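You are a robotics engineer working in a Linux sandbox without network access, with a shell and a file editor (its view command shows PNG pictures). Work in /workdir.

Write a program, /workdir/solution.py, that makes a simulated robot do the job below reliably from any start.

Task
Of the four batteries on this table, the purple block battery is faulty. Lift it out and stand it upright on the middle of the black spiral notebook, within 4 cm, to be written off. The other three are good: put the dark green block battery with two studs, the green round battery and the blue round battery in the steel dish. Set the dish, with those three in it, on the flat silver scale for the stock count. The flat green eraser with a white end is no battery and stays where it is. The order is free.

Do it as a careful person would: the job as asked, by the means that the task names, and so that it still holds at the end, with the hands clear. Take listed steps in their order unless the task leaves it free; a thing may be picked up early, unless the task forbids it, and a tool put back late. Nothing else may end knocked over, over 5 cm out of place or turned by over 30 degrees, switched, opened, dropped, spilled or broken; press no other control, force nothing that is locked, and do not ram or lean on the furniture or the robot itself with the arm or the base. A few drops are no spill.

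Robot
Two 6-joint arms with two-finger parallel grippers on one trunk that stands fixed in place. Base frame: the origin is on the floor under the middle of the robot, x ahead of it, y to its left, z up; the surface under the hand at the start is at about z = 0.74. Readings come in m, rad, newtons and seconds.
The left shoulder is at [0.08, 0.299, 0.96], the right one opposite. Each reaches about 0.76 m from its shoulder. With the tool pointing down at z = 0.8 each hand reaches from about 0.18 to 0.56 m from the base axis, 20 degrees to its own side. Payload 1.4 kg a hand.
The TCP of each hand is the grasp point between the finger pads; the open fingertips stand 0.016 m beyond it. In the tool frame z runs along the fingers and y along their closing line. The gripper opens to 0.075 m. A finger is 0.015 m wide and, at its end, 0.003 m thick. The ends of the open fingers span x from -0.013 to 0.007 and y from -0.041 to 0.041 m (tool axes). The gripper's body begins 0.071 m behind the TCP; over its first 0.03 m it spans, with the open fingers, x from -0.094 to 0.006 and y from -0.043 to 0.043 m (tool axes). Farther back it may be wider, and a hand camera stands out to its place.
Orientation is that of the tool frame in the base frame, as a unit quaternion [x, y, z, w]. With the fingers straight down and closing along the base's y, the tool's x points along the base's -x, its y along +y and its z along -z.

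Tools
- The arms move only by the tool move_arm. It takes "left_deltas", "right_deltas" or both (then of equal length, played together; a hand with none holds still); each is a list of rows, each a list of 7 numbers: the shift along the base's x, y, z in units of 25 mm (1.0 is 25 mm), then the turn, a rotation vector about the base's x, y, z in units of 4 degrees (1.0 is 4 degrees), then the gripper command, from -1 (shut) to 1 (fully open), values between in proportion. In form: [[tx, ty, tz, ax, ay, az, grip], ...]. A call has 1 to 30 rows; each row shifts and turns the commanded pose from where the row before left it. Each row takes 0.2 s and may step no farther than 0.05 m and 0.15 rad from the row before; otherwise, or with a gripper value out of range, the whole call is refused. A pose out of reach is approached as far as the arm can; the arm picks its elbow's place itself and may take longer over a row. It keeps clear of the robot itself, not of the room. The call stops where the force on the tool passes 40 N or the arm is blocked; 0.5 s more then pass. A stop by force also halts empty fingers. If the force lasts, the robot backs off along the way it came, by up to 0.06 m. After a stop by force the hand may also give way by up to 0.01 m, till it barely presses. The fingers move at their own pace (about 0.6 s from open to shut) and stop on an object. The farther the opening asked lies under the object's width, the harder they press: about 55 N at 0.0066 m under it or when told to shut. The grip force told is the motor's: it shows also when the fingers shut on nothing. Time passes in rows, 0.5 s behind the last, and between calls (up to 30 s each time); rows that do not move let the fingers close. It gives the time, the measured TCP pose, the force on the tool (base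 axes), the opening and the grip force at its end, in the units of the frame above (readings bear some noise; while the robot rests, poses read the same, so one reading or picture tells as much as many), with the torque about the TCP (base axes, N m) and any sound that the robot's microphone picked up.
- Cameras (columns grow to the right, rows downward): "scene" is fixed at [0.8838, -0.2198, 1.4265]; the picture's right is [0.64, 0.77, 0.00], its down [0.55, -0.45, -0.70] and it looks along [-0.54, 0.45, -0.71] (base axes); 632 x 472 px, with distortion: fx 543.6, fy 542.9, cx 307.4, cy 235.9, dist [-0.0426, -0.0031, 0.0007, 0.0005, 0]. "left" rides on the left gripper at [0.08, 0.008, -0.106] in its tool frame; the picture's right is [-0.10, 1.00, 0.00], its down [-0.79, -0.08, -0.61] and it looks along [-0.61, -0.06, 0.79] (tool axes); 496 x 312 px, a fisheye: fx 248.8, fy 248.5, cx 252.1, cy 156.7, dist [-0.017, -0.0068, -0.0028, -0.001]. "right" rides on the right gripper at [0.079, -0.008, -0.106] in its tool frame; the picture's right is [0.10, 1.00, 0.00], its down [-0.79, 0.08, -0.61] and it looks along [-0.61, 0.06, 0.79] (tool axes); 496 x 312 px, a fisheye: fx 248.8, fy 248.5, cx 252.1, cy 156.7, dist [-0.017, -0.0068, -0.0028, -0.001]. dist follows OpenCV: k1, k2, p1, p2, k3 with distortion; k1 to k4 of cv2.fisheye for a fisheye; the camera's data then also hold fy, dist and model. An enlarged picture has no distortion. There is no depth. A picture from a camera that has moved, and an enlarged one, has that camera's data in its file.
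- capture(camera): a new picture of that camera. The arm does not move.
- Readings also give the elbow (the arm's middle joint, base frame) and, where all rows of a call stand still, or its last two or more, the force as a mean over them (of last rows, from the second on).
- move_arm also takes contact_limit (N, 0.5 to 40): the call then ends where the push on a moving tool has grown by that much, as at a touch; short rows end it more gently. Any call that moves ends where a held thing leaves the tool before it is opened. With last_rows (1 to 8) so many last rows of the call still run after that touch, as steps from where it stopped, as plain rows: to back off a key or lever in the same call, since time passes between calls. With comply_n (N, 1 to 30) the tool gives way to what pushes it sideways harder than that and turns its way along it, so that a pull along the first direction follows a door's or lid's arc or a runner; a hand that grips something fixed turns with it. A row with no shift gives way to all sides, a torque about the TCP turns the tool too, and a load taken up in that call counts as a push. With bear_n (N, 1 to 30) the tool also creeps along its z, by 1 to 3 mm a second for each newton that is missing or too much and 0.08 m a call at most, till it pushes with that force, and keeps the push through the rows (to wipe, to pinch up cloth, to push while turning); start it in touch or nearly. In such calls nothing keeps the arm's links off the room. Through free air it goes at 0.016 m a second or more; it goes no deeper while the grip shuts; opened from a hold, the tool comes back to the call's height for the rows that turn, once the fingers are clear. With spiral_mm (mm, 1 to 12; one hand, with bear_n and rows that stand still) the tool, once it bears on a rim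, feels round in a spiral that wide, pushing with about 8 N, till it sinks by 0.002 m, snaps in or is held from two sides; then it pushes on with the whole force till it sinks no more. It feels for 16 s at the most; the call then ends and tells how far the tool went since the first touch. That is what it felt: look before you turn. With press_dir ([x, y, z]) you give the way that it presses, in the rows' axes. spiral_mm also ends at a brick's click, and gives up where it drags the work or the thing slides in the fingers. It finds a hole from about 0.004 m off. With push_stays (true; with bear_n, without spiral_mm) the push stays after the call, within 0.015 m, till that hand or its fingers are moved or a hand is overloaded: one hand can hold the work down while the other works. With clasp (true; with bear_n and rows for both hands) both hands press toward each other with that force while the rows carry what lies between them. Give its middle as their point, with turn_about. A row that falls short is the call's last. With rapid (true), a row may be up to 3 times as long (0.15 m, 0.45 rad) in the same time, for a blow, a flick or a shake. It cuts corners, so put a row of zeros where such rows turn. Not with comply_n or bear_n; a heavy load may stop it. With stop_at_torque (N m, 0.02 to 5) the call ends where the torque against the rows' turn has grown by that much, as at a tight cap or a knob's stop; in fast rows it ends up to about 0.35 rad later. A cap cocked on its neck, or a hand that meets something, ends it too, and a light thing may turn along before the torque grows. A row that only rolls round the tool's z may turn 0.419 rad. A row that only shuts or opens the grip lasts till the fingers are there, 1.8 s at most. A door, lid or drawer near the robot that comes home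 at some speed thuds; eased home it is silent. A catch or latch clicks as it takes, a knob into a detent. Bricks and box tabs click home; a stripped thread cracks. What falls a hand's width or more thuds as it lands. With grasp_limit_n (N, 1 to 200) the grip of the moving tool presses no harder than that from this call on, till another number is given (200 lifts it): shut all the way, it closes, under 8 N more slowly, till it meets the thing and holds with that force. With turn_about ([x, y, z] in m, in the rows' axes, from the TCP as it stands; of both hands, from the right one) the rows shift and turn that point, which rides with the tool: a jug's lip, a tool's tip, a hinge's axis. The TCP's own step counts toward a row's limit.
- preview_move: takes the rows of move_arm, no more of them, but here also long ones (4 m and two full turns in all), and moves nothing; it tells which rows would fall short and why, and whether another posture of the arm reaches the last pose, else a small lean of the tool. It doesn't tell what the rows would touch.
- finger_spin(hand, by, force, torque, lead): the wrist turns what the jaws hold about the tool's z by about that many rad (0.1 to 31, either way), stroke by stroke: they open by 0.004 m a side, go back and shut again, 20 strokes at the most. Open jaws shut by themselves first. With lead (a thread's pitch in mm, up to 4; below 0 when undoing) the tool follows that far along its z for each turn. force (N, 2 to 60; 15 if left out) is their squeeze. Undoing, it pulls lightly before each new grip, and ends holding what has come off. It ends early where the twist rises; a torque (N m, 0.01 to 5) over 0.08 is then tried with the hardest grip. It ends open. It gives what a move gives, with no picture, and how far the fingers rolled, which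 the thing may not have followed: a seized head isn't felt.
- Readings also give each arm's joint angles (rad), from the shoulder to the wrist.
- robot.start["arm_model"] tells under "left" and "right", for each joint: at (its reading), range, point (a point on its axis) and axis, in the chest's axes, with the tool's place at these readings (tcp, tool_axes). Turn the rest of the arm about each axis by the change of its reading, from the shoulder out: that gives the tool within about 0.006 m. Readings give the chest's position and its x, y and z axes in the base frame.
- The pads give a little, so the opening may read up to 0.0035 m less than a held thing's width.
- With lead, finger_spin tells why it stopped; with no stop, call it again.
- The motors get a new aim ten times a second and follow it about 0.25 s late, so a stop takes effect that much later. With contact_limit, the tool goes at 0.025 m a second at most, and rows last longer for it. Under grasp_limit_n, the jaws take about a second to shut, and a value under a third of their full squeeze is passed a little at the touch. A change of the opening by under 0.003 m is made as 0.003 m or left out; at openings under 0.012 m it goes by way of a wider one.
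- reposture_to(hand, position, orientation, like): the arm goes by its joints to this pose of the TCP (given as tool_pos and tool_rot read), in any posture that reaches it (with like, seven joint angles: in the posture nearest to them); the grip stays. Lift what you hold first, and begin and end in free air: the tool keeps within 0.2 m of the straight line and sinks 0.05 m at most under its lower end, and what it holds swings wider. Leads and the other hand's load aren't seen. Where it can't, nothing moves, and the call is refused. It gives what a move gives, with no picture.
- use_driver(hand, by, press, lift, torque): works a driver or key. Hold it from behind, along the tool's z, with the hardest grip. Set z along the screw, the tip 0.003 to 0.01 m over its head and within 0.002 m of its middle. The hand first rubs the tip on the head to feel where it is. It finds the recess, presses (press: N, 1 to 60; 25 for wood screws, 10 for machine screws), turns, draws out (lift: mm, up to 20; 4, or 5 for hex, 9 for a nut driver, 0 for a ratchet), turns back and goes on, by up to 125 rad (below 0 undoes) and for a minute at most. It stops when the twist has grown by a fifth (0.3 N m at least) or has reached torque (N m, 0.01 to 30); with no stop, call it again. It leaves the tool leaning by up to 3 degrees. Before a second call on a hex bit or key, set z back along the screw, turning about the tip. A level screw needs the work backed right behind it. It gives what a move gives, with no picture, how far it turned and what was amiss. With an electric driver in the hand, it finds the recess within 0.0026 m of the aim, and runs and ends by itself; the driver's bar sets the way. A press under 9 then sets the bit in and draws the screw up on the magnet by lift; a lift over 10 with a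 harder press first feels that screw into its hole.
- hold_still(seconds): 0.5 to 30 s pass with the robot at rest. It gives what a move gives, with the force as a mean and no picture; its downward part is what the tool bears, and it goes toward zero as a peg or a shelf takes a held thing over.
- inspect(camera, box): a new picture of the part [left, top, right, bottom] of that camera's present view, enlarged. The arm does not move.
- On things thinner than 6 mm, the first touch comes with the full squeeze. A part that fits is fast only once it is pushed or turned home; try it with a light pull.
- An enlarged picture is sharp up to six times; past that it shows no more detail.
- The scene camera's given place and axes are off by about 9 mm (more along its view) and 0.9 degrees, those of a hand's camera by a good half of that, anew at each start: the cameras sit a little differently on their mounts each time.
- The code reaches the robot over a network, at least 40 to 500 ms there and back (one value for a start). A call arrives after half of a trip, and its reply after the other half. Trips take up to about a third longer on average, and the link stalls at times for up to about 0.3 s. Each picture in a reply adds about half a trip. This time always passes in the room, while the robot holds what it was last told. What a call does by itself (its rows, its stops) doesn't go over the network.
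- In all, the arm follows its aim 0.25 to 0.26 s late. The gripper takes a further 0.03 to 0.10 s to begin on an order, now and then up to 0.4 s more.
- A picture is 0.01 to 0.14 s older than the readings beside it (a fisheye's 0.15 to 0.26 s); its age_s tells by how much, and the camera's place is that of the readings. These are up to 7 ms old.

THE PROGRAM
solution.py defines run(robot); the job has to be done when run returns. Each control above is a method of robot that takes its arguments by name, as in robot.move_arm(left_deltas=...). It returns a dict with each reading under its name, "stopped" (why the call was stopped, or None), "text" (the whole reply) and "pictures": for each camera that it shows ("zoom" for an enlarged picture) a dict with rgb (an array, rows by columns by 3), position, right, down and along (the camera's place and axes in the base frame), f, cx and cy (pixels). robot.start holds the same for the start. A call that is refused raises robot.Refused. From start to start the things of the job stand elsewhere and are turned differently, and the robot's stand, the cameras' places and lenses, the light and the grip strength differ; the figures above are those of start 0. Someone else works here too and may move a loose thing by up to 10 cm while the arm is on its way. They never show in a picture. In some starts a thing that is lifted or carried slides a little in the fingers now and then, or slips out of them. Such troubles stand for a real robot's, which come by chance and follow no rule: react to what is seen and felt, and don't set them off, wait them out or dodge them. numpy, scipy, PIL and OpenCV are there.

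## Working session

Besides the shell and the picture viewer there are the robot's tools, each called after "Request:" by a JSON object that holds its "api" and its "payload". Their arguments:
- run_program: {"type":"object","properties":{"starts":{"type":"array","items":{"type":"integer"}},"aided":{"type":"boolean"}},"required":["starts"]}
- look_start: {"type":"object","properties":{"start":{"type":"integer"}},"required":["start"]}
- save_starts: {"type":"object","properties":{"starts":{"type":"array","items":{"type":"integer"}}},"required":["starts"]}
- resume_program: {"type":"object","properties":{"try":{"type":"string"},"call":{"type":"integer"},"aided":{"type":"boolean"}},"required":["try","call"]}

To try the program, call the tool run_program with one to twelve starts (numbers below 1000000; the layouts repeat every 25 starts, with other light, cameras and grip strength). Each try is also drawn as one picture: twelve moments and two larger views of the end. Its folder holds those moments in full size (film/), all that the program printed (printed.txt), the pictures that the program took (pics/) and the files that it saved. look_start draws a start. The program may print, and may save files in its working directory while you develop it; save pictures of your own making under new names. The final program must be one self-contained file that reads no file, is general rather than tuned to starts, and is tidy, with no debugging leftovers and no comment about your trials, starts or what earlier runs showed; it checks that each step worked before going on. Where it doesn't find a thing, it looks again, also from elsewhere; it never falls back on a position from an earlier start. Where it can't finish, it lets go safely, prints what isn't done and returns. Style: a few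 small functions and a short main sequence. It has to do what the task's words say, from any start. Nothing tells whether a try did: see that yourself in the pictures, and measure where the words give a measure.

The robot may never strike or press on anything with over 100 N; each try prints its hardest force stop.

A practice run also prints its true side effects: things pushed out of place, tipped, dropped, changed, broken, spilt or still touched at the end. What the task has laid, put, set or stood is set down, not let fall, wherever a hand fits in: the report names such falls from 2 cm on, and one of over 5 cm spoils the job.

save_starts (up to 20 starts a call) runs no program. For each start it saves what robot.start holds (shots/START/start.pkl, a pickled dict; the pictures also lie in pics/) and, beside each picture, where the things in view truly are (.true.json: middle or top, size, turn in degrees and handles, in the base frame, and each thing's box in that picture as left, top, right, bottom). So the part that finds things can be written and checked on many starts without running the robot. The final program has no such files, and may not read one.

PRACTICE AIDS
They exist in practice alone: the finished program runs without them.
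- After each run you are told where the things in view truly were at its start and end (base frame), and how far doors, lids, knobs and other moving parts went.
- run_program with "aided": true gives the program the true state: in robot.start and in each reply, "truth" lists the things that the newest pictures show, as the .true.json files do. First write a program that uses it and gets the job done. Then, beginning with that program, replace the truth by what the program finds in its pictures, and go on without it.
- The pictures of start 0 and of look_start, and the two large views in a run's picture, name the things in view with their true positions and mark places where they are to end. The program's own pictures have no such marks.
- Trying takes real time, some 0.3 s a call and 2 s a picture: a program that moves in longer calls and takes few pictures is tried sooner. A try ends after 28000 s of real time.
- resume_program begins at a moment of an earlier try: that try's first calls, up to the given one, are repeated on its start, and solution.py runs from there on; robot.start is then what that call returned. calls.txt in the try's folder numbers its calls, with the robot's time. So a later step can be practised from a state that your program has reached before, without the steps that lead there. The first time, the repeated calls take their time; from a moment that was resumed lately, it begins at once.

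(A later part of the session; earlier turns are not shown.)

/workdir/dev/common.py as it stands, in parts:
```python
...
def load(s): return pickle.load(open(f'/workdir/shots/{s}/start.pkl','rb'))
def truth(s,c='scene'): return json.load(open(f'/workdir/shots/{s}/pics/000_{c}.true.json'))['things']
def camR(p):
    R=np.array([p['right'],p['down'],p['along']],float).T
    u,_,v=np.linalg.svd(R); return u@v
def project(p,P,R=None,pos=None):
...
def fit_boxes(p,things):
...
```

View /workdir/dev/v.png

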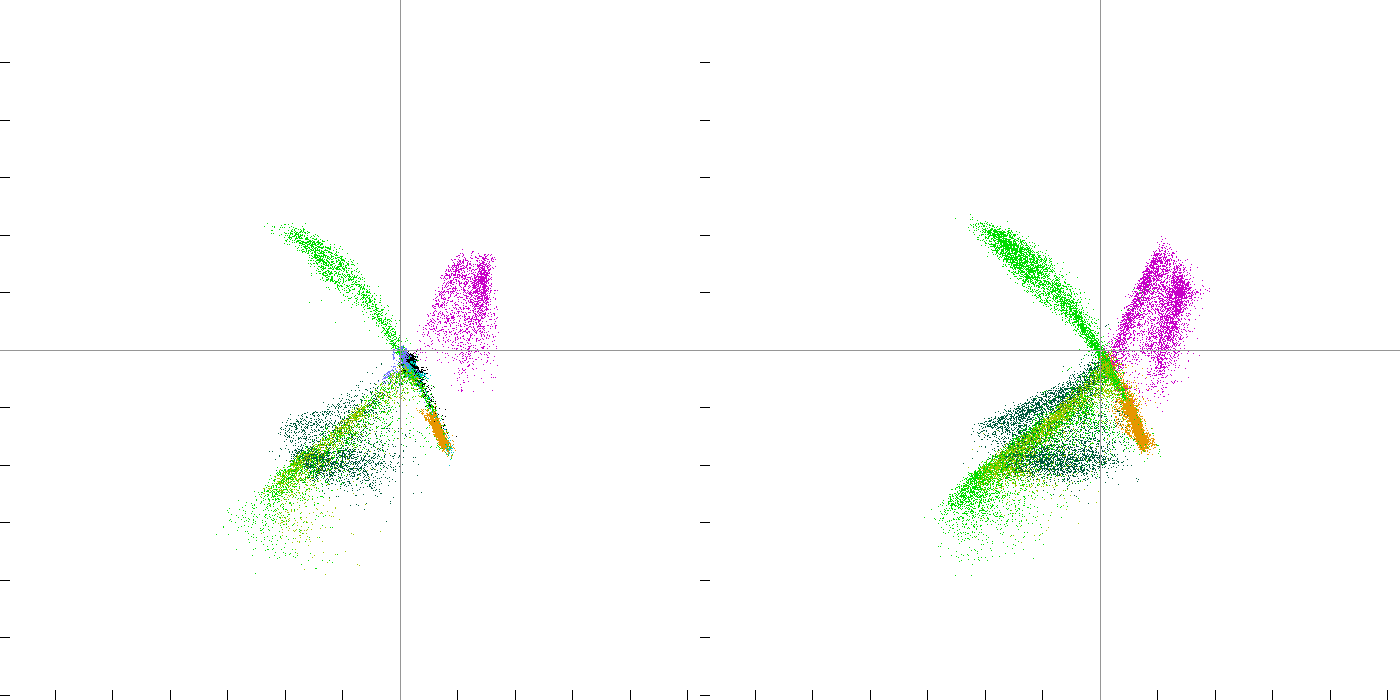

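```bash
cd /workdir/dev; cat > meas.py <<'E'
from common import *
np.set_printoptions(precision=4,suppress=True,linewidth=200)
def true_cam(s,c='scene'):
    p=load(s)['pictures'][c]; x,e=fit_boxes(p,truth(s,c))
    return p,Rot.from_rotvec(x[:3]).as_matrix()@camR(p),np.array(p['position'])+x[3:]
def tri(obs):
    cams=[(true_cam(s),uv) for s,uv in obs]
    r=least_squares(lambda P:np.concatenate([project(c[0],P,c[1],c[2])-uv for c,uv in cams]),[.1,.3,.9]); return r.x,abs(r.fun).max()
print('top front left',tri([(1,(487,131)),(8,(328,304)),(0,(329,91)),(4,(559,258)),(14,(489,163))]))
print('bot front left',tri([(1,(485,158)),(8,(333,335)),(0,(328,118)),(4,(554,289)),(14,(485,184))]))
# fingertips
def unproj(p,uv):
    xy=(np.array(uv,float)-[p['cx'],p['cy']])/[p['f'],p['fy']]; td=np.linalg.norm(xy); t=td; k=p['dist']
    for i in range(6): t=td/(1+k[0]*t**2+k[1]*t**4+k[2]*t**6+k[3]*t**8)
    return camR(p)@np.r_[xy/td*np.sin(t),np.cos(t)]
for h in('left','right'):
    out=[]
    for s in range(40):
        d=load(s); p=d['pictures'][h]; R=Rot.from_quat(d[h+'_tool_rot']); tcp=np.array(d[h+'_tool_pos'])
        g=p['rgb'].max(2).astype(np.float32); rays=[]
        for sy in(-1,1):
            u=project(p,tcp+R.apply([.005,sy*.039,.015])).round().astype(int)
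            w=cv2.resize(g[u[1]-20:u[1]+20,u[0]-20:u[0]+20],None,fx=4,fy=4,interpolation=cv2.INTER_CUBIC)
            m=(w<(np.percentile(w,80)+np.percentile(w,3))/2).astype(np.uint8)
            n,l=cv2.connectedComponents(m); k=np.bincount(l[-1],minlength=2)[1:].argmax()+1
            ys,xs=np.nonzero(l==k); top=ys<ys.min()+6
            rays.append(R.inv().apply(unproj(p,u-20+(np.array([xs[top].mean(),ys.min()])+.5)/4-.5)))
        A=np.c_[-rays[0],rays[1]]; t=np.linalg.lstsq(A,[0,.078,0],rcond=None)[0]
        mid=(rays[0]*t[0]+rays[1]*t[1])/2+R.inv().apply(p['position']-tcp)
        out.append(np.r_[mid,np.linalg.norm(A@t-[0,.078,0])])
    out=np.array(out); ok=out[:,3]<.002
    print(h,ok.sum(),out[ok].mean(0),out[ok].std(0),abs(out[ok]-out[ok].mean(0)).max(0)); print(R.inv().apply(p['position']-tcp))
    print(np.sort(out[:,3]))
E
python3 meas.py
cat > meas2.py <<'E'
from common import *
import glob
np.set_printoptions(precision=4,suppress=True,linewidth=200)
p=load(0)['pictures']['scene']; x,e=fit_boxes(p,truth(0)); R=Rot.from_rotvec(x[:3]).as_matrix()@camR(p); pos=np.array(p['position'])+x[3:]
z=json.load(open('../runs/003_start0/pics/011_zoom.json')); im=cv2.imread('../runs/003_start0/pics/011_zoom.png')
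def ray(z,uv): return np.c_[(np.array(uv,float)-[z['cx'],z['cy']])/z['f'],np.ones(len(uv))]@R.T
def circ(uv,h):
    d=ray(z,uv); P=(pos+d*((h-pos[2])/d[:,2:]))[:,:2]
    r=least_squares(lambda c:np.linalg.norm(P-c[:2],axis=1)-c[2],[.585,.214,.07]); return r.x,abs(r.fun).max()
print('rim',circ([(84,210),(300,52),(556,262),(340,423),(150,92),(470,100),(470,398),(140,335)],.781))
for h in(.741,.742,.744): print('floor',circ([(114,262),(290,133),(504,305),(170,165),(420,172),(480,235),(490,360)],h), 'centre',pos+ray(z,[(307,282)])[0]*(h-pos[2])/ray(z,[(307,282)])[0,2])
print('base',circ([(340,450),(250,437),(420,437),(180,398),(465,410)],.743))
z=json.load(open('../runs/003_start0/pics/012_zoom.json'))
def onp(uv,h): d=ray(z,uv); return pos+d*((h-pos[2])/d[:,2:])
P=onp([(222,265),(273,240),(329,296),(280,321)],.785); print(P,np.linalg.norm(P-np.roll(P,1,0),axis=1))
print(onp([(214,377),(270,434),(317,409)],.74))
P=onp([(172,145),(303,130),(339,125)],.747); print(P,np.linalg.norm(P-np.roll(P,1,0),axis=1))
z=json.load(open('../runs/003_start0/pics/013_zoom.json'))
P=onp([(114,390),(155,362),(228,322),(254,349),(183,391)],.752); print(P,np.linalg.norm(P-np.roll(P,1,0),axis=1))
E
python3 meas2.py
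```

```text
top front left (array([0.1608, 0.4348, 0.861 ]), np.float64(4.278704229584548))
bot front left (array([0.1539, 0.4424, 0.7933]), np.float64(2.6738652619540346))
left 30 [ 0.0077 -0.0008  0.0148  0.0004] [0.0066 0.0029 0.0067 0.0003] [0.0163 0.0066 0.0232 0.0008]
[ 0.0786  0.0079 -0.1054]
[0.     0.     0.     0.0001 0.0001 0.0001 0.0001 0.0001 0.0001 0.0001 0.0002 0.0002 0.0002 0.0002 0.0003 0.0003 0.0003 0.0003 0.0004 0.0004 0.0005 0.0005 0.0005 0.0006 0.0006 0.0008 0.0008 0.0008
 0.0009 0.0011 0.0028 0.0034 0.0043 0.0048 0.0049 0.0054 0.0062 0.0074 0.0091 0.0109]
right 25 [ 0.0071 -0.0015  0.0129  0.0005] [0.0034 0.0027 0.0048 0.0005] [0.0086 0.0066 0.0111 0.0013]
[ 0.0794 -0.0081 -0.1056]
[0.     0.     0.     0.     0.0001 0.0001 0.0001 0.0003 0.0003 0.0003 0.0003 0.0003 0.0004 0.0004 0.0004 0.0004 0.0004 0.0007 0.0007 0.0007 0.0009 0.0012 0.0012 0.0016 0.0019 0.0021 0.0031 0.0032
 0.0034 0.0038 0.0038 0.005  0.0051 0.0054 0.0067 0.0067 0.0071 0.0107 0.0116 0.0145]
rim (array([0.5886, 0.2143, 0.0757]), np.float64(0.0016234723216002195))
floor (array([0.5827, 0.2202, 0.0646]), np.float64(0.0006628961483976931)) centre [0.5835 0.2197 0.741 ]
floor (array([0.5832, 0.2195, 0.0645]), np.float64(0.0006619260023523893)) centre [0.584 0.219 0.742]
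floor (array([0.5841, 0.2183, 0.0643]), np.float64(0.000659985575752503)) centre [0.5849 0.2177 0.744 ]
base (array([0.5849, 0.2202, 0.0671]), np.float64(0.0004155972071658437))
[[0.4519 0.2448 0.785 ]
 [0.4535 0.2618 0.785 ]
 [0.4782 0.2588 0.785 ]
 [0.4767 0.2426 0.785 ]] [0.0249 0.017  0.0248 0.0163]
[[0.451  0.2462 0.74  ]
 [0.4762 0.2437 0.74  ]
 [0.4776 0.2599 0.74  ]]
[[0.3795 0.2945 0.747 ]
 [0.3988 0.3285 0.747 ]
 [0.4039 0.3381 0.747 ]] [0.05   0.0391 0.0109]
[[ 0.3453 -0.0152  0.752 ]
 [ 0.3426  0.0073  0.752 ]
 [ 0.3429  0.0458  0.752 ]
 [ 0.3642  0.0461  0.752 ]
 [ 0.3651  0.0082  0.752 ]] [0.0307 0.0227 0.0384 0.0213 0.0379]
```

```bash
cd /workdir/dev; cat > beam.py <<'E'
from common import *
np.set_printoptions(precision=4,suppress=True,linewidth=200)
ims=[]
for s in (1,4,8,14,19,24):
    p=load(s)['pictures']['scene']; x,e=fit_boxes(p,truth(s)); R=Rot.from_rotvec(x[:3]).as_matrix()@camR(p); pos=np.array(p['position'])+x[3:]
    im=np.clip(255*(p['rgb']/255.)**.6,0,255).astype(np.uint8).copy()
    for z in(.86,.79):
        P=np.array([[-.05,.44,z],[.155,.44,z],[.155,-.44,z],[-.05,-.44,z]])
        cv2.polylines(im,[project(p,P,R,pos).round().astype(np.int32)],False,(255,0,0),1)
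    ims.append(im[:340])
cv2.imwrite('v.png',np.vstack([np.hstack(ims[:3]),np.hstack(ims[3:])])[...,::-1])
for s in (0,7,13,22,35):
  for h in('left','right'):
    m=load(s)['arm_model'][h]; P=np.array(m['point']); A=np.array(m['axis']); T=np.array(m['tool_axes'])
    W=P[6]+A[6]*((P[5]-P[6])@A[6]); pl=lambda v:v-A[1]*(v@A[1])
    f=pl(P[4]-P[3])
    print(P[0],np.linalg.norm((P[1]-P[0])[:2]),P[1][2],np.linalg.norm(pl(P[3]-P[1])),np.linalg.norm(f),np.linalg.norm(W-P[4]),T@(m['tcp']-W),T.T@(m['tcp']-W),np.arccos(f[2]/np.linalg.norm(f))-m['at'][1]-m['at'][3])
E
python3 beam.py
```

```text
[ 0.06    0.3    -0.0409] 0.020024984394500792 0.0 0.2640378239326344 0.2522640873340775 0.07398453746539879 [ 0.044  -0.      0.1663] [ 0.0448 -0.      0.1661] -0.2399764875465522
[ 0.06   -0.3    -0.0409] 0.020020489504505135 0.0 0.26398596335561086 0.2522314212593259 0.07400304294795537 [0.044  0.     0.1663] [0.0407 0.     0.1671] -0.24017093999323935
[ 0.06    0.3    -0.0409] 0.01996421799119615 0.0 0.26400206417786387 0.25220899364242355 0.07392636751205324 [ 0.044  -0.0001  0.1663] [ 0.0437 -0.0001  0.1664] -0.23998489177525695
[ 0.06   -0.3    -0.0409] 0.020014244927051308 0.0 0.2640426098941898 0.25228785014807936 0.07408694963820117 [ 0.044  -0.      0.1663] [ 0.0422 -0.      0.1667] -0.24018128462754595
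[ 0.06    0.3    -0.0409] 0.020024984394500792 0.0 0.264016018044776 0.2522837470886813 0.07408138257152434 [ 0.044  -0.0001  0.1663] [ 0.0466 -0.0001  0.1656] -0.2402745053571156
[ 0.06   -0.3    -0.0409] 0.019980990966416066 0.0 0.26403826641376044 0.25221724685649927 0.07394437517299465 [ 0.0439 -0.0001  0.1664] [ 0.0446 -0.0001  0.1662] -0.23987923963470992
[ 0.06    0.3    -0.0409] 0.02003846301491211 0.0 0.26397802560464445 0.2522083828298182 0.07395242030956267 [0.0439 0.0001 0.1663] [0.0441 0.0001 0.1662] -0.2399272611228741
[ 0.06   -0.3    -0.0409] 0.019969977466186582 0.0 0.2639997328268553 0.2523011097142319 0.07393645473885024 [0.044  0.     0.1664] [0.0432 0.     0.1666] -0.24016808913862486
[ 0.06    0.3    -0.0409] 0.020014244927051308 0.0 0.26394611124052375 0.2522410925997054 0.07396465719142944 [0.0439 0.0001 0.1662] [0.0401 0.0001 0.1672] -0.24019140008716655
[ 0.06   -0.3    -0.0409] 0.019961212388028934 0.0 0.26397934961288655 0.25225792324768737 0.07407051325731677 [ 0.044  -0.      0.1662] [ 0.044  -0.      0.1662] -0.24048789647048907
```

View /workdir/dev/v.png

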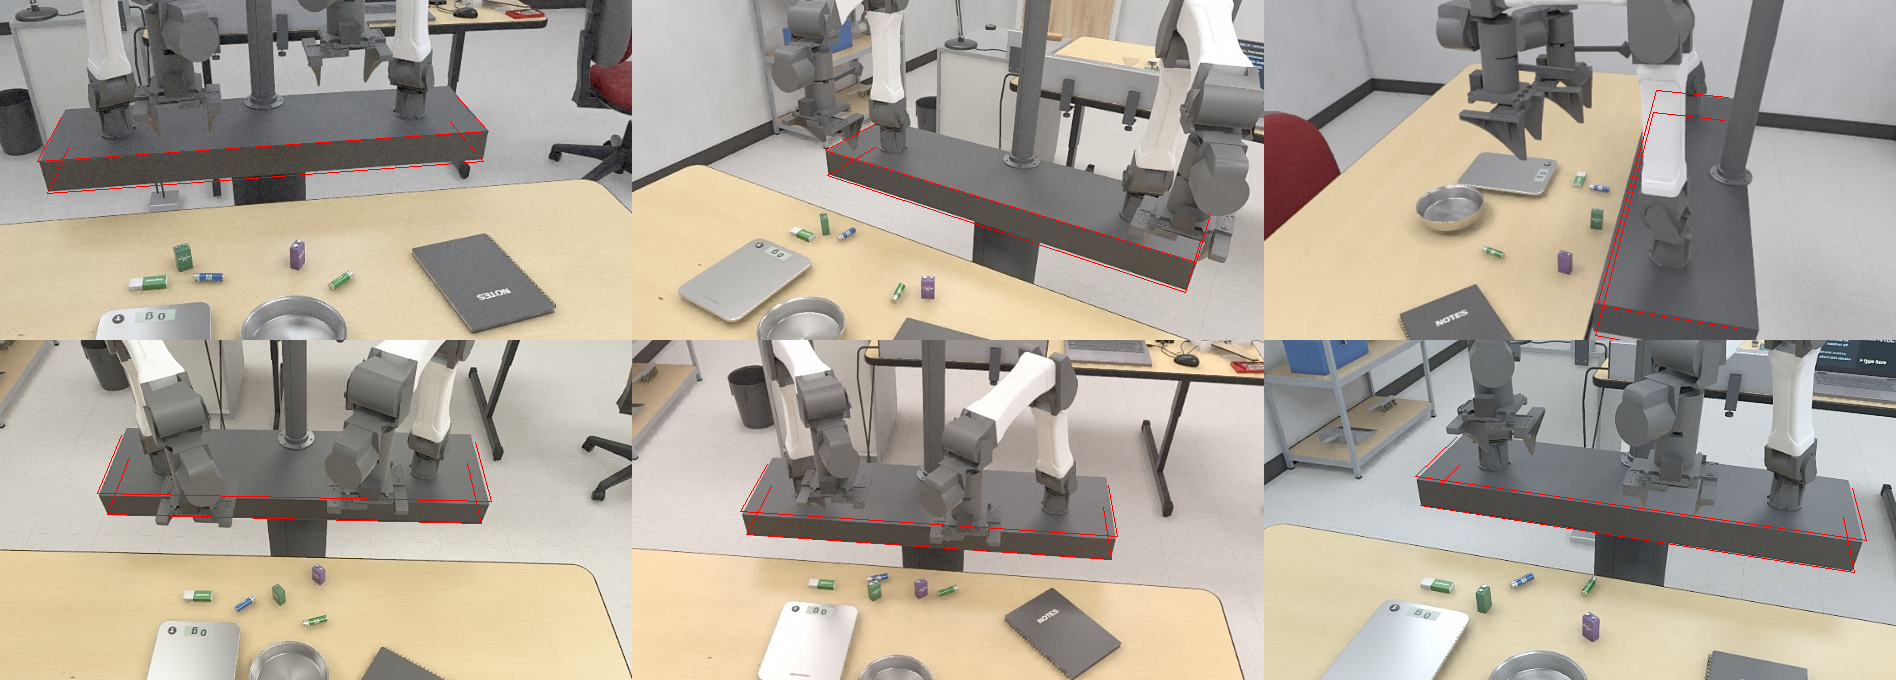

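```bash
cd /workdir; df -h . | tail -1; mkdir -p src; cat > src/a_things.py <<'E'
"""Stands the faulty battery on the notebook, puts the good ones in the dish and the dish on the scale.

The scene camera makes a map of the table. Before every grip and every set-down the hand's own camera
corrects that map; heights are found by touch. After every step the table is surveyed again, and
whatever is not as it should be is done anew.
"""
from dataclasses import dataclass, replace
from itertools import product

import cv2
import numpy as np
from numpy.linalg import norm
from scipy.ndimage import map_coordinates
from scipy.spatial.transform import Rotation

# ---------------------------------------------------------------- the things

PURPLE, GREEN_BLOCK = "purple block battery", "green block battery"
GREEN_CELL, BLUE_CELL, ERASER = "green round battery", "blue round battery", "eraser"
NOTEBOOK, DISH, SCALE = "notebook", "dish", "scale"
BLOCKS, CELLS, GOOD = (PURPLE, GREEN_BLOCK), (BLUE_CELL, GREEN_CELL), (BLUE_CELL, GREEN_CELL, GREEN_BLOCK)
GOAL = {PURPLE: NOTEBOOK, BLUE_CELL: DISH, GREEN_CELL: DISH, GREEN_BLOCK: DISH, DISH: SCALE}
COLOUR = {PURPLE: "purple", BLUE_CELL: "blue", GREEN_CELL: "green", GREEN_BLOCK: "green", ERASER: "green"}

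# Half sizes of the part that is looked for, and what studs, caps or a white end add to it.
HALF = {**dict.fromkeys(BLOCKS, (0.0128, 0.0084, 0.0225)), **dict.fromkeys(CELLS, (0.019, 0.0071, 0.0071)),
        ERASER: (0.0192, 0.011, 0.006), NOTEBOOK: (0.076, 0.105, 0.0065), SCALE: (0.11, 0.085, 0.009),
        DISH: (0.0745, 0.0745, 0.0195)}
EXTRA = {**dict.fromkeys(BLOCKS, (0, 0, 0.003)), **dict.fromkeys(CELLS, (0.012, 0, 0)),
         ERASER: (0.023, 0, 0), NOTEBOOK: (0.004, 0, 0), SCALE: (0, 0, 0), DISH: (0, 0, 0.003)}
DISH_FLOOR_RADIUS, DISH_SLOPE, DISH_BOTTOM = 0.063, 0.19, 0.002
PAN_SHIFT = 0.018  # the scale's pan lies this far from its middle, away from the display
TABLE = 0.74
UP = np.array([0.0, 0.0, 1.0])


class Setback(Exception):
    """A step did not go as planned and has to be taken up again."""


def turn(axis, angle):
    """The rotation matrix, or matrices, about an axis."""
    return Rotation.from_rotvec(np.multiply.outer(angle, axis)).as_matrix()


def ring(count):
    """Unit vectors all round in the level plane."""
    return turn(UP, np.arange(count) * 2 * np.pi / count)[:, :, 0]


@dataclass
class Thing:
    name: str
    pos: np.ndarray
    rot: np.ndarray
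    match: float = 1.0

    @property
    def bulk(self):
        return np.add(HALF[self.name], EXTRA[self.name])

    @property
    def top(self):
        return self.pos[2] + abs(self.rot[2]) @ self.bulk

    @property
    def bottom(self):
        return self.pos[2] - abs(self.rot[2]) @ HALF[self.name]

    @property
    def surface(self):
        """The height at which something rests on, or in, this thing."""
        return self.bottom + DISH_BOTTOM if self.name == DISH else self.top

    @property
    def middle(self):
        """The place on that surface where a load belongs."""
        shift = PAN_SHIFT * self.rot[:, 0] if self.name == SCALE else 0
        return np.append((self.pos + shift)[:2], self.surface)

    def covers(self, point):
        local = ((point - self.pos) @ self.rot)[:2]
        return norm(local) < HALF[DISH][0] if self.name == DISH else all(abs(local) < HALF[self.name][:2])

    def distance(self, points):
        """How far points are from the thing or from the room under it; below 0 inside."""
        points = np.maximum(points, [-np.inf, -np.inf, self.pos[2]])
        local = (points - self.pos) @ self.rot
        if self.name != DISH:
            return box_distance(abs(local) - self.bulk)
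        radius = norm(local[..., :2], axis=-1)
        inner = DISH_FLOOR_RADIUS + DISH_SLOPE * np.minimum(local[..., 2], HALF[DISH][2]) + 0.002
        sideways = np.maximum(inner - radius, radius - self.bulk[0])
        return box_distance(np.stack([sideways, local[..., 2] - self.bulk[2]], -1))


def box_distance(excess):
    return norm(np.maximum(excess, 0), axis=-1) + np.minimum(excess.max(-1), 0)


def corners(name, half):
    """The corners of a box, or the two end circles of a round battery, in the thing's own axes."""
    if name in CELLS:
        return np.vstack([ring(20)[:, [2, 0, 1]] + [end, 0, 0] for end in (-1, 1)]) * half
    return np.array(list(product((-1, 1), repeat=3))) * half


def resting_turns(name):
    """The ways a thing can rest on a level surface."""
    lying = [turn([1, 0, 0], np.pi / 2), turn([0, 1, 0], np.pi / 2)] if name in BLOCKS else []
    return [np.eye(3)] + lying


def apart(a, b):
    return norm((a - b)[:2])

E
cat > src/b_seeing.py <<'E'

# ---------------------------------------------------------------- seeing

WOOD = np.array([220.0, 184.0, 126.0])  # pictures are balanced so that the table has this colour
WORK_MIDDLE, WORK_REACH = np.array([0.48, 0.04, TABLE]), np.array([0.32, 0.66])
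FINGERTIP, TIP_SPACING = np.array([0.005, 0.0, 0.015]), 0.078


class View:
    """One picture with its camera's geometry and its balanced colours."""

    def __init__(self, picture, gains=1.0, shift=0.0):
        self.picture = picture
        self.origin = np.add(picture["position"], shift)
        self.axes = np.array([picture["right"], picture["down"], picture["along"]])
        self.focal = np.array([picture["f"], picture.get("fy", picture["f"])])
        self.centre = np.array([picture["cx"], picture["cy"]])
        self.size = np.array(picture["rgb"].shape[1::-1])
        self.fisheye = picture.get("model") == "fisheye"
        self.dist = np.array(picture.get("dist", [0.0] * 5), float)
        rgb = cv2.GaussianBlur(picture["rgb"].astype(np.float32), (0, 0), 0.8) * gains
        red, green, blue = np.log(rgb + 6).transpose(2, 0, 1)
        self.red, self.blue, self.light = red - green, blue - green, green - np.log(WOOD[1] + 6)

    def project(self, points):
        local = (points - self.origin) @ self.axes.T
        flat = local[..., :2] / np.maximum(local[..., 2:], 1e-3)
        r2, k = (flat ** 2).sum(-1, keepdims=True) + 1e-12, self.dist
        if self.fisheye:
            angle = np.arctan(np.sqrt(r2))
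            flat = flat * angle * np.polyval([*k[::-1], 1], angle ** 2) / np.sqrt(r2)
        else:
            r2, skew = np.minimum(r2, 2), k[[3, 2]]
            flat = flat * (np.polyval([k[4], k[1], k[0], 1], r2) + 2 * (flat @ skew)[..., None]) + r2 * skew
        return flat * self.focal + self.centre

    def ray(self, pixel):
        undistort = cv2.fisheye.undistortPoints if self.fisheye else cv2.undistortPoints
        flat = undistort(((pixel - self.centre) / self.focal).reshape(1, 1, 2), np.eye(3), self.dist)
        return np.append(flat, 1) @ self.axes

    def at_height(self, ray, z):
        return self.origin + ray * (z - self.origin[2]) / ray[2]

    def pixel_size(self, point):
        return (point - self.origin) @ self.axes[2] / self.focal[0]

    def sample(self, image, points, outside=np.nan):
        pixels = np.moveaxis(self.project(points), -1, 0)[::-1]
        return map_coordinates(image, pixels, order=1, cval=outside)

    def mask(self, colour):
        red, blue = self.red, self.blue
        mask = {"green": (red < -0.08) & (blue < -0.05) & (red + blue < -0.36),
                "blue": (red < -0.05) & (blue > 0.08) & (blue - red > 0.3),
                "purple": (red > 0.12) & (red + blue > 0.25) & (red - blue < 0.5)}[colour]
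        return mask.astype(np.uint8)


def white_balance(picture):
    """The gains that give the table in this picture its known colour."""
    view = View(picture)
    grid = np.stack(np.meshgrid(np.linspace(0.25, 0.7, 40), np.linspace(-0.5, 0.5, 60), [TABLE]), -1)
    colours = np.stack([view.sample(picture["rgb"][..., k], grid, 0).ravel() for k in range(3)], 1).astype(float)
    wood = (colours[:, 0] > 1.18 * colours[:, 2]) & (colours[:, 1] > 80)
    return WOOD / np.median(colours[wood], 0) if wood.any() else np.ones(3)


def mount_error(view, brightest, pos, rot):
    """How far a hand's camera sits from its stated place (tool axes), told by the open fingertips."""
    rays = []
    for side in (-0.5, 0.5):
        left, top = view.project(pos + rot @ (FINGERTIP + [0, side * TIP_SPACING, 0])).astype(int) - 24
        patch = cv2.resize(brightest[top:top + 56, left:left + 48], None, fx=4, fy=4, interpolation=cv2.INTER_CUBIC)
        dark = patch < np.mean(np.percentile(patch, [2, 50]))
        _, labels = cv2.connectedComponents(dark.astype(np.uint8))
        rows, columns = np.nonzero(labels == 1 + np.bincount(labels[-1], minlength=2)[1:].argmax())
        if not len(rows):
            return None
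        apex = np.array([columns[rows < rows.min() + 8].mean(), rows.min()])
        rays.append(view.ray((apex + 0.5) / 4 - 0.5 + [left, top]) @ rot)
    ranges, misfit, *_ = np.linalg.lstsq(np.c_[-rays[0], rays[1]], [0, TIP_SPACING, 0], rcond=None)
    error = FINGERTIP - ranges @ rays / 2 - (view.origin - pos) @ rot
    return error if misfit.sum() < 0.0015 ** 2 and norm(error) < 0.02 else None


def edge_distances(mask):
    """Each pixel's distance from the rim of the mask's patches, their lettering filled in."""
    mask = cv2.morphologyEx(mask, cv2.MORPH_OPEN, np.ones((3, 3)))
    mask = cv2.morphologyEx(mask, cv2.MORPH_CLOSE, cv2.getStructuringElement(cv2.MORPH_ELLIPSE, (9, 9)))
    cv2.drawContours(mask, cv2.findContours(mask, cv2.RETR_EXTERNAL, cv2.CHAIN_APPROX_NONE)[0], -1, 1, -1)
    outside, inside = (cv2.distanceTransform(m, cv2.DIST_L2, 5) for m in (1 - mask, mask))
    return np.clip(np.where(mask, 0.5 - inside, outside - 0.5), -200, 200)


def silhouette(view, points, count=64):
    """Evenly spaced points on the outline that a convex body shows to the camera."""
    pixels = view.project(points)
    order = cv2.convexHull(pixels.astype(np.float32), returnPoints=False).ravel()
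    order = np.append(order, order[0])
    run = np.append(0, np.cumsum(norm(np.diff(pixels[order], axis=0), axis=1)))
    return np.stack([np.interp(np.arange(count) * run[-1] / count, run, c) for c in points[order].T], 1)


def fit_small(view, distances, guess, give):
    """Moves a small thing till its outline lies on the colour's edge; give: doubt in height and tilt."""
    shape, scale = corners(guess.name, HALF[guess.name]), view.pixel_size(guess.pos)
    stiffness = 1 / np.array([1, 1, give[0], give[1], give[1], 100]) ** 2
    state, nudge = np.zeros(6), np.repeat([0.0003, 0.015], 3)
    for soft in np.geomspace(0.005, 0.0006, 14):
        rot = turn(state[3:] * [1, 1, 0], 1.0) @ turn(UP, state[5]) @ guess.rot
        arms = silhouette(view, shape @ rot.T + guess.pos + state[:3]) - guess.pos - state[:3]
        moves = [0 * arms] + [0 * arms + e for e in np.eye(3) * nudge[0]]
        moves += [np.cross(e, arms) for e in np.eye(3) * nudge[3]]
        values = view.sample(distances, guess.pos + state[:3] + arms + moves, 200) * scale
        slopes = np.clip(values[1:] - values[0], -0.001, 0.001) / nudge[:, None]
        weighted = slopes / (1 + (values[0] / soft) ** 2) / (2 * soft) ** 2
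        normal = weighted @ slopes.T + np.diag(stiffness + 1 / (25 * nudge) ** 2)
        state -= np.linalg.solve(normal, weighted @ values[0] + stiffness * state)
    match = np.mean(1 / (1 + (values[0] / 0.0012) ** 4))
    return Thing(guess.name, guess.pos + state[:3], turn(UP, state[5]) @ guess.rot, match)


def studs_first(view, block):
    """A lying block with its own z toward the studs, as far as the end that faces the camera tells."""
    toward = (view.origin - block.pos) / norm(view.origin - block.pos) @ block.rot[:, 2]
    if abs(block.rot[2, 2]) > 0.5 or abs(toward) < 0.25:
        return block
    face = np.array(list(product(np.linspace(-0.009, 0.009, 13), (-0.002, 0, 0.002), [np.sign(toward) * 0.0245])))
    plain = view.sample(view.mask(COLOUR[block.name]).astype(float), block.pos + face @ block.rot.T, 1).mean()
    return block if (plain < 0.75) == (toward > 0) else replace(block, rot=block.rot * [-1, 1, -1])


def outline_match(view, name, poses, band):
    """For poses (place, tilt, turn) of a big thing: the share of its outline that parts grey from wood."""
    normals, half = ring(48), np.array(HALF[name])
    edge = normals * half
    if name != DISH:
        edge = normals / abs(normals).max(1, keepdims=True)
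        normals, edge = np.trunc(edge * 1.001), edge * half
    rot = Rotation.from_rotvec(poses[:, 3:] * [1, 1, 0]).as_matrix() @ turn(UP, poses[:, 5])

    def read(image, outward, rise):
        local = edge + outward * normals + rise * half * UP
        return view.sample(image, local @ rot.transpose(0, 2, 1) + poses[:, None, :3])

    grey = np.clip((0.44 - view.red + view.blue) / 0.24, 0, 1)
    inside, outside = read(grey, -band, 1), read(grey, band, 1)
    if name == DISH:
        step = abs(read(view.light, -band, 1) - read(view.light, band, 1))
        return np.nan_to_num(inside * np.maximum(1 - outside, 0.6 * np.minimum(step / 0.3, 1))).mean(1)
    dark = np.clip((-0.35 - read(view.light, -band - 0.008, 1)) / 0.5, 0, 1)
    shade = 0.4 + 0.6 * (dark if name == NOTEBOOK else 1 - dark)
    return np.nan_to_num(inside * shade * (1 - np.fmin(outside, read(grey, band, -1)))).mean(1)


def fit_big(view, name, around, reach, give):
    """Searches for the notebook, the dish or the scale, ever more finely round the best poses so far."""
    random = np.random.default_rng(0)
    count = int(np.prod(reach) * 2e5) + 4000
    span = np.array([*reach, 1.5 * give[0], 0, 0, 0 if name == DISH else np.pi])
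    poses = np.append(around, [0, 0, 0]) + random.uniform(-1, 1, (count, 6)) * span
    poses = poses[view.sample(view.red - view.blue, poses[:, :3] + HALF[name] * UP) < 0.35]
    if not len(poses):
        return Thing(name, around, np.eye(3), 0.0)
    for band in np.geomspace(0.014, 0.0015, 9):
        match = outline_match(view, name, poses, band)
        doubt = ((poses[:, 2:5] - [around[2], 0, 0]) / [give[0], give[1], give[1]]) ** 2
        best = np.argsort(0.003 * doubt.sum(1) - match)[:25]
        found, quality = poses[best[:8]], match[best[0]]
        spread = np.minimum(band * np.array([0.5, 0.5, 0.8, 8, 8, 6]), [1, 1, give[0], give[1], give[1], span[5]])
        poses = np.repeat(poses[best], 40, 0) + random.normal(size=(40 * len(best), 6)) * spread
    pose = found[norm(found[:, :2] - found[0, :2], axis=1) < 0.005].mean(0)
    return Thing(name, pose[:3], turn(UP, found[0, 5]), quality)


def facing(view, scale, before):
    """The scale with its own x pointing away from the pale green display."""
    if before is not None and abs(before.rot[:, 0] @ scale.rot[:, 0]) > 0.9:
        right_way = before.rot[:, 0] @ scale.rot[:, 0] > 0
    else:
        strip = np.array(list(product(np.linspace(0.075, 0.095, 5), np.linspace(-0.04, 0.04, 17), [HALF[SCALE][2]])))
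        front, back = (np.nanmean(view.sample(view.red + view.blue, scale.pos + strip * [end, 1, 1] @ scale.rot.T))
                       for end in (-1, 1))
        right_way = not front > back
    return scale if right_way else replace(scale, rot=scale.rot * [-1, -1, 1])

E
cat > dev/build.sh <<'E'
#!/bin/bash
cd /workdir; cat src/[a-z]_*.py > dev/sol.py
if [ "$1" = debug ]; then cat dev/sol.py dev/hook.py > solution.py; elif [ "$1" = final ]; then cp dev/sol.py solution.py; fi
E
chmod +x dev/build.sh; dev/build.sh
cat > dev/t_big.py <<'E'
from common import *
import sol as S, time, sys
np.set_printoptions(precision=1,suppress=True,linewidth=200)
NM={'notebook':S.NOTEBOOK,'bench scale':S.SCALE,'steel parts dish':S.DISH}
for s in range(int(sys.argv[1]),int(sys.argv[2])):
    p=dict(load(s)['pictures']['scene']); T=truth(s); x,e=fit_boxes(p,T)
    R=Rot.from_rotvec(x[:3]).as_matrix()@camR(p); p['position']=p['position']+x[3:]; p['right'],p['down'],p['along']=R.T
    v=S.View(p,S.white_balance(p)); line=f'{s:2d}'; t0=time.time()
    for t in T:
        if t['name'] in NM:
            n=NM[t['name']]; f=S.fit_big(v,n,S.WORK_MIDDLE+S.UP*S.HALF[n],S.WORK_REACH,(1e-4,1e-3))
            if n==S.SCALE: f=S.facing(v,f,None)
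            yaw=np.degrees(np.arctan2(f.rot[1,0],f.rot[0,0]))
            dy=yaw if n==S.SCALE else (yaw-t['yaw']+90)%180-90
            line+=f' | {n[:5]} {f.match:.2f} {(f.pos-t["centre"])[:2]*1000}'+(f' {dy:.0f}' if n!=S.DISH else '')
    print(line,'%.1fs'%(time.time()-t0))
E
cd dev; python3 t_big.py 0 40
```

```text
/dev/vda        252G  1.5G   80G   2% /
 0 | noteb 0.41 [5.8 0.8] 1 | dish 0.58 [ 1.8 -1. ] | scale 0.81 [ 2.4 -1.9] 0 1.5s
 1 | noteb 0.65 [ 3.6 -3.4] -0 | dish 0.62 [2.4 0.2] | scale 0.67 [3.9 1.1] 0 1.4s
 2 | noteb 0.54 [4.1 0.7] -0 | dish 0.60 [ 2.7 -1.9] | scale 0.69 [ 3.2 -0.4] -0 1.7s
 3 | noteb 0.47 [1.4 0.4] -0 | dish 0.59 [-0.2  0. ] | scale 0.64 [ 1.4 -1.2] -0 1.7s
 4 | noteb 0.67 [5.8 3.8] 0 | dish 0.57 [5.5 0.8] | scale 0.65 [4.4 4.2] 1 1.7s
 5 | noteb 0.64 [1.1 0.2] 0 | dish 0.62 [ 0.9 -0.4] | scale 0.73 [3.2 0.8] -0 1.6s
 6 | noteb 0.49 [3.8 0.6] -1 | dish 0.56 [ 2.3 -1.9] | scale 0.78 [ 2.1 -3. ] -1 1.5s
 7 | noteb 0.59 [4.4 3.2] -0 | dish 0.50 [7.2 2.5] | scale 0.70 [0.9 4.1] 0 1.5s
 8 | noteb 0.61 [-6.4  3.9] 0 | dish 0.47 [ 2.6 -1.8] | scale 0.53 [1.1 3.2] 2 1.7s
 9 | noteb 0.60 [5.4 2. ] -1 | dish 0.59 [ 0.4 -2. ] | scale 0.77 [ 0.1 -1.4] -0 1.3s
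10 | noteb 0.54 [ 5.7 -1. ] -1 | dish 0.61 [ 2.2 -0.3] | scale 0.74 [0.5 0.9] -0 1.4s
11 | noteb 0.53 [-3.  -3.3] 0 | dish 0.65 [-0.1 -1. ] | scale 0.75 [ 2.4 -0.2] -0 1.3s
12 | noteb 0.53 [4.4 2.6] 0 | dish 0.56 [1.  1.4] | scale 0.80 [ 1.4 -0.1] 0 2.0s
13 | noteb 0.70 [3.7 2. ] -1 | dish 0.59 [ 3.8 -0.3] | scale 0.79 [1.8 0.9] 0 1.1s
14 | noteb 0.51 [3.1 2.8] 0 | dish 0.59 [0.5 0.3] | scale 0.78 [ 1.  -0.1] 0 1.4s
15 | noteb 0.62 [2.7 1.2] 0 | dish 0.67 [-1.1 -0.7] | scale 0.68 [-0.  -0.8] 0 1.1s
16 | noteb 0.62 [ 4.  -1.6] 0 | dish 0.59 [ 2.2 -1.2] | scale 0.70 [ 2.6 -1.8] -0 1.2s
17 | noteb 0.54 [0.9 3.6] -0 | dish 0.55 [0.9 0.9] | scale 0.76 [1.5 0.3] -0 1.1s
18 | noteb 0.60 [-0.5  2.1] 1 | dish 0.57 [3.9 3.2] | scale 0.55 [ 3.4 10.3] 2 1.3s
19 | noteb 0.61 [4.6 2.6] -0 | dish 0.59 [4.8 0. ] | scale 0.73 [2.8 0.4] 0 1.2s
20 | noteb 0.37 [0.7 4.3] -1 | dish 0.53 [ 1.5 -0.7] | scale 0.69 [ 1.2 -1.8] -1 1.7s
21 | noteb 0.48 [ 1.5 -1.3] -0 | dish 0.58 [ 1.7 -0.6] | scale 0.70 [ 1.9 -1.4] 0 1.2s
22 | noteb 0.37 [-4.1 -4. ] -1 | dish 0.57 [1.  0.6] | scale 0.68 [ 0.6 -0.8] -0 1.7s
23 | noteb 0.52 [5.6 2. ] -0 | dish 0.65 [0.8 0.2] | scale 0.72 [ 3.4 -0.1] 0 1.2s
24 | noteb 0.60 [1.7 2.7] 1 | dish 0.71 [-0.2 -1. ] | scale 0.64 [1.7 2.1] -0 1.6s
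25 | noteb 0.77 [6.6 0.6] 1 | dish 0.59 [ 2.4 -0.3] | scale 0.78 [4.  0.8] 0 1.6s
26 | noteb 0.34 [2.  1.4] 0 | dish 0.53 [ 1.2 -1.6] | scale 0.79 [ 1.5 -1.3] -0 1.3s
27 | noteb 0.54 [0.9 5.1] 0 | dish 0.60 [ 0.3 -0.4] | scale 0.75 [-0.5 -0.5] -1 1.5s
28 | noteb 0.57 [ 2.  -0.3] 0 | dish 0.65 [ 0.3 -0. ] | scale 0.76 [1.5 0.4] 0 1.5s
29 | noteb 0.41 [ 0.1 -1.3] 2 | dish 0.59 [ 2.  -3.3] | scale 0.75 [ 2.5 -4.4] -0 1.8s
30 | noteb 0.54 [ 1.3 -1.1] 0 | dish 0.54 [ 1.7 -1.8] | scale 0.64 [ 3.8 -0.4] -0 1.5s
31 | noteb 0.56 [5.5 0.2] 1 | dish 0.56 [ 3.3 -1.8] | scale 0.72 [ 2.7 -2.8] -1 1.4s
32 | noteb 0.55 [1.2 0.6] -0 | dish 0.75 [-0.2 -0.3] | scale 0.73 [0.3 0.6] -0 1.3s
33 | noteb 0.56 [ 0.3 -3.9] 0 | dish 0.67 [ 1.7 -0. ] | scale 0.70 [3.7 0.5] 0 1.4s
34 | noteb 0.54 [1.9 4.6] 0 | dish 0.70 [ 0.6 -0. ] | scale 0.78 [ 0.4 -0.3] -0 1.5s
35 | noteb 0.59 [0.7 0.3] -0 | dish 0.60 [0.9 0.1] | scale 0.72 [-0.  -0.5] -0 1.5s
36 | noteb 0.53 [ 1.5 -2.2] -0 | dish 0.54 [ 1.5 -0.3] | scale 0.70 [ 2.4 -1. ] -0 1.2s
37 | noteb 0.42 [6.  1.7] -0 | dish 0.47 [ 3.7 -4.9] | scale 0.72 [ 3.3 -3.6] -1 2.0s
38 | noteb 0.51 [ 4.8 -2.5] -2 | dish 0.49 [ 5.5 -0.9] | scale 0.68 [3.8 0.1] 0 1.2s
39 | noteb 0.44 [ 1.9 -1.4] -0 | dish 0.57 [ 0.1 -0.6] | scale 0.78 [ 1.2 -0.2] 0 1.5s
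```

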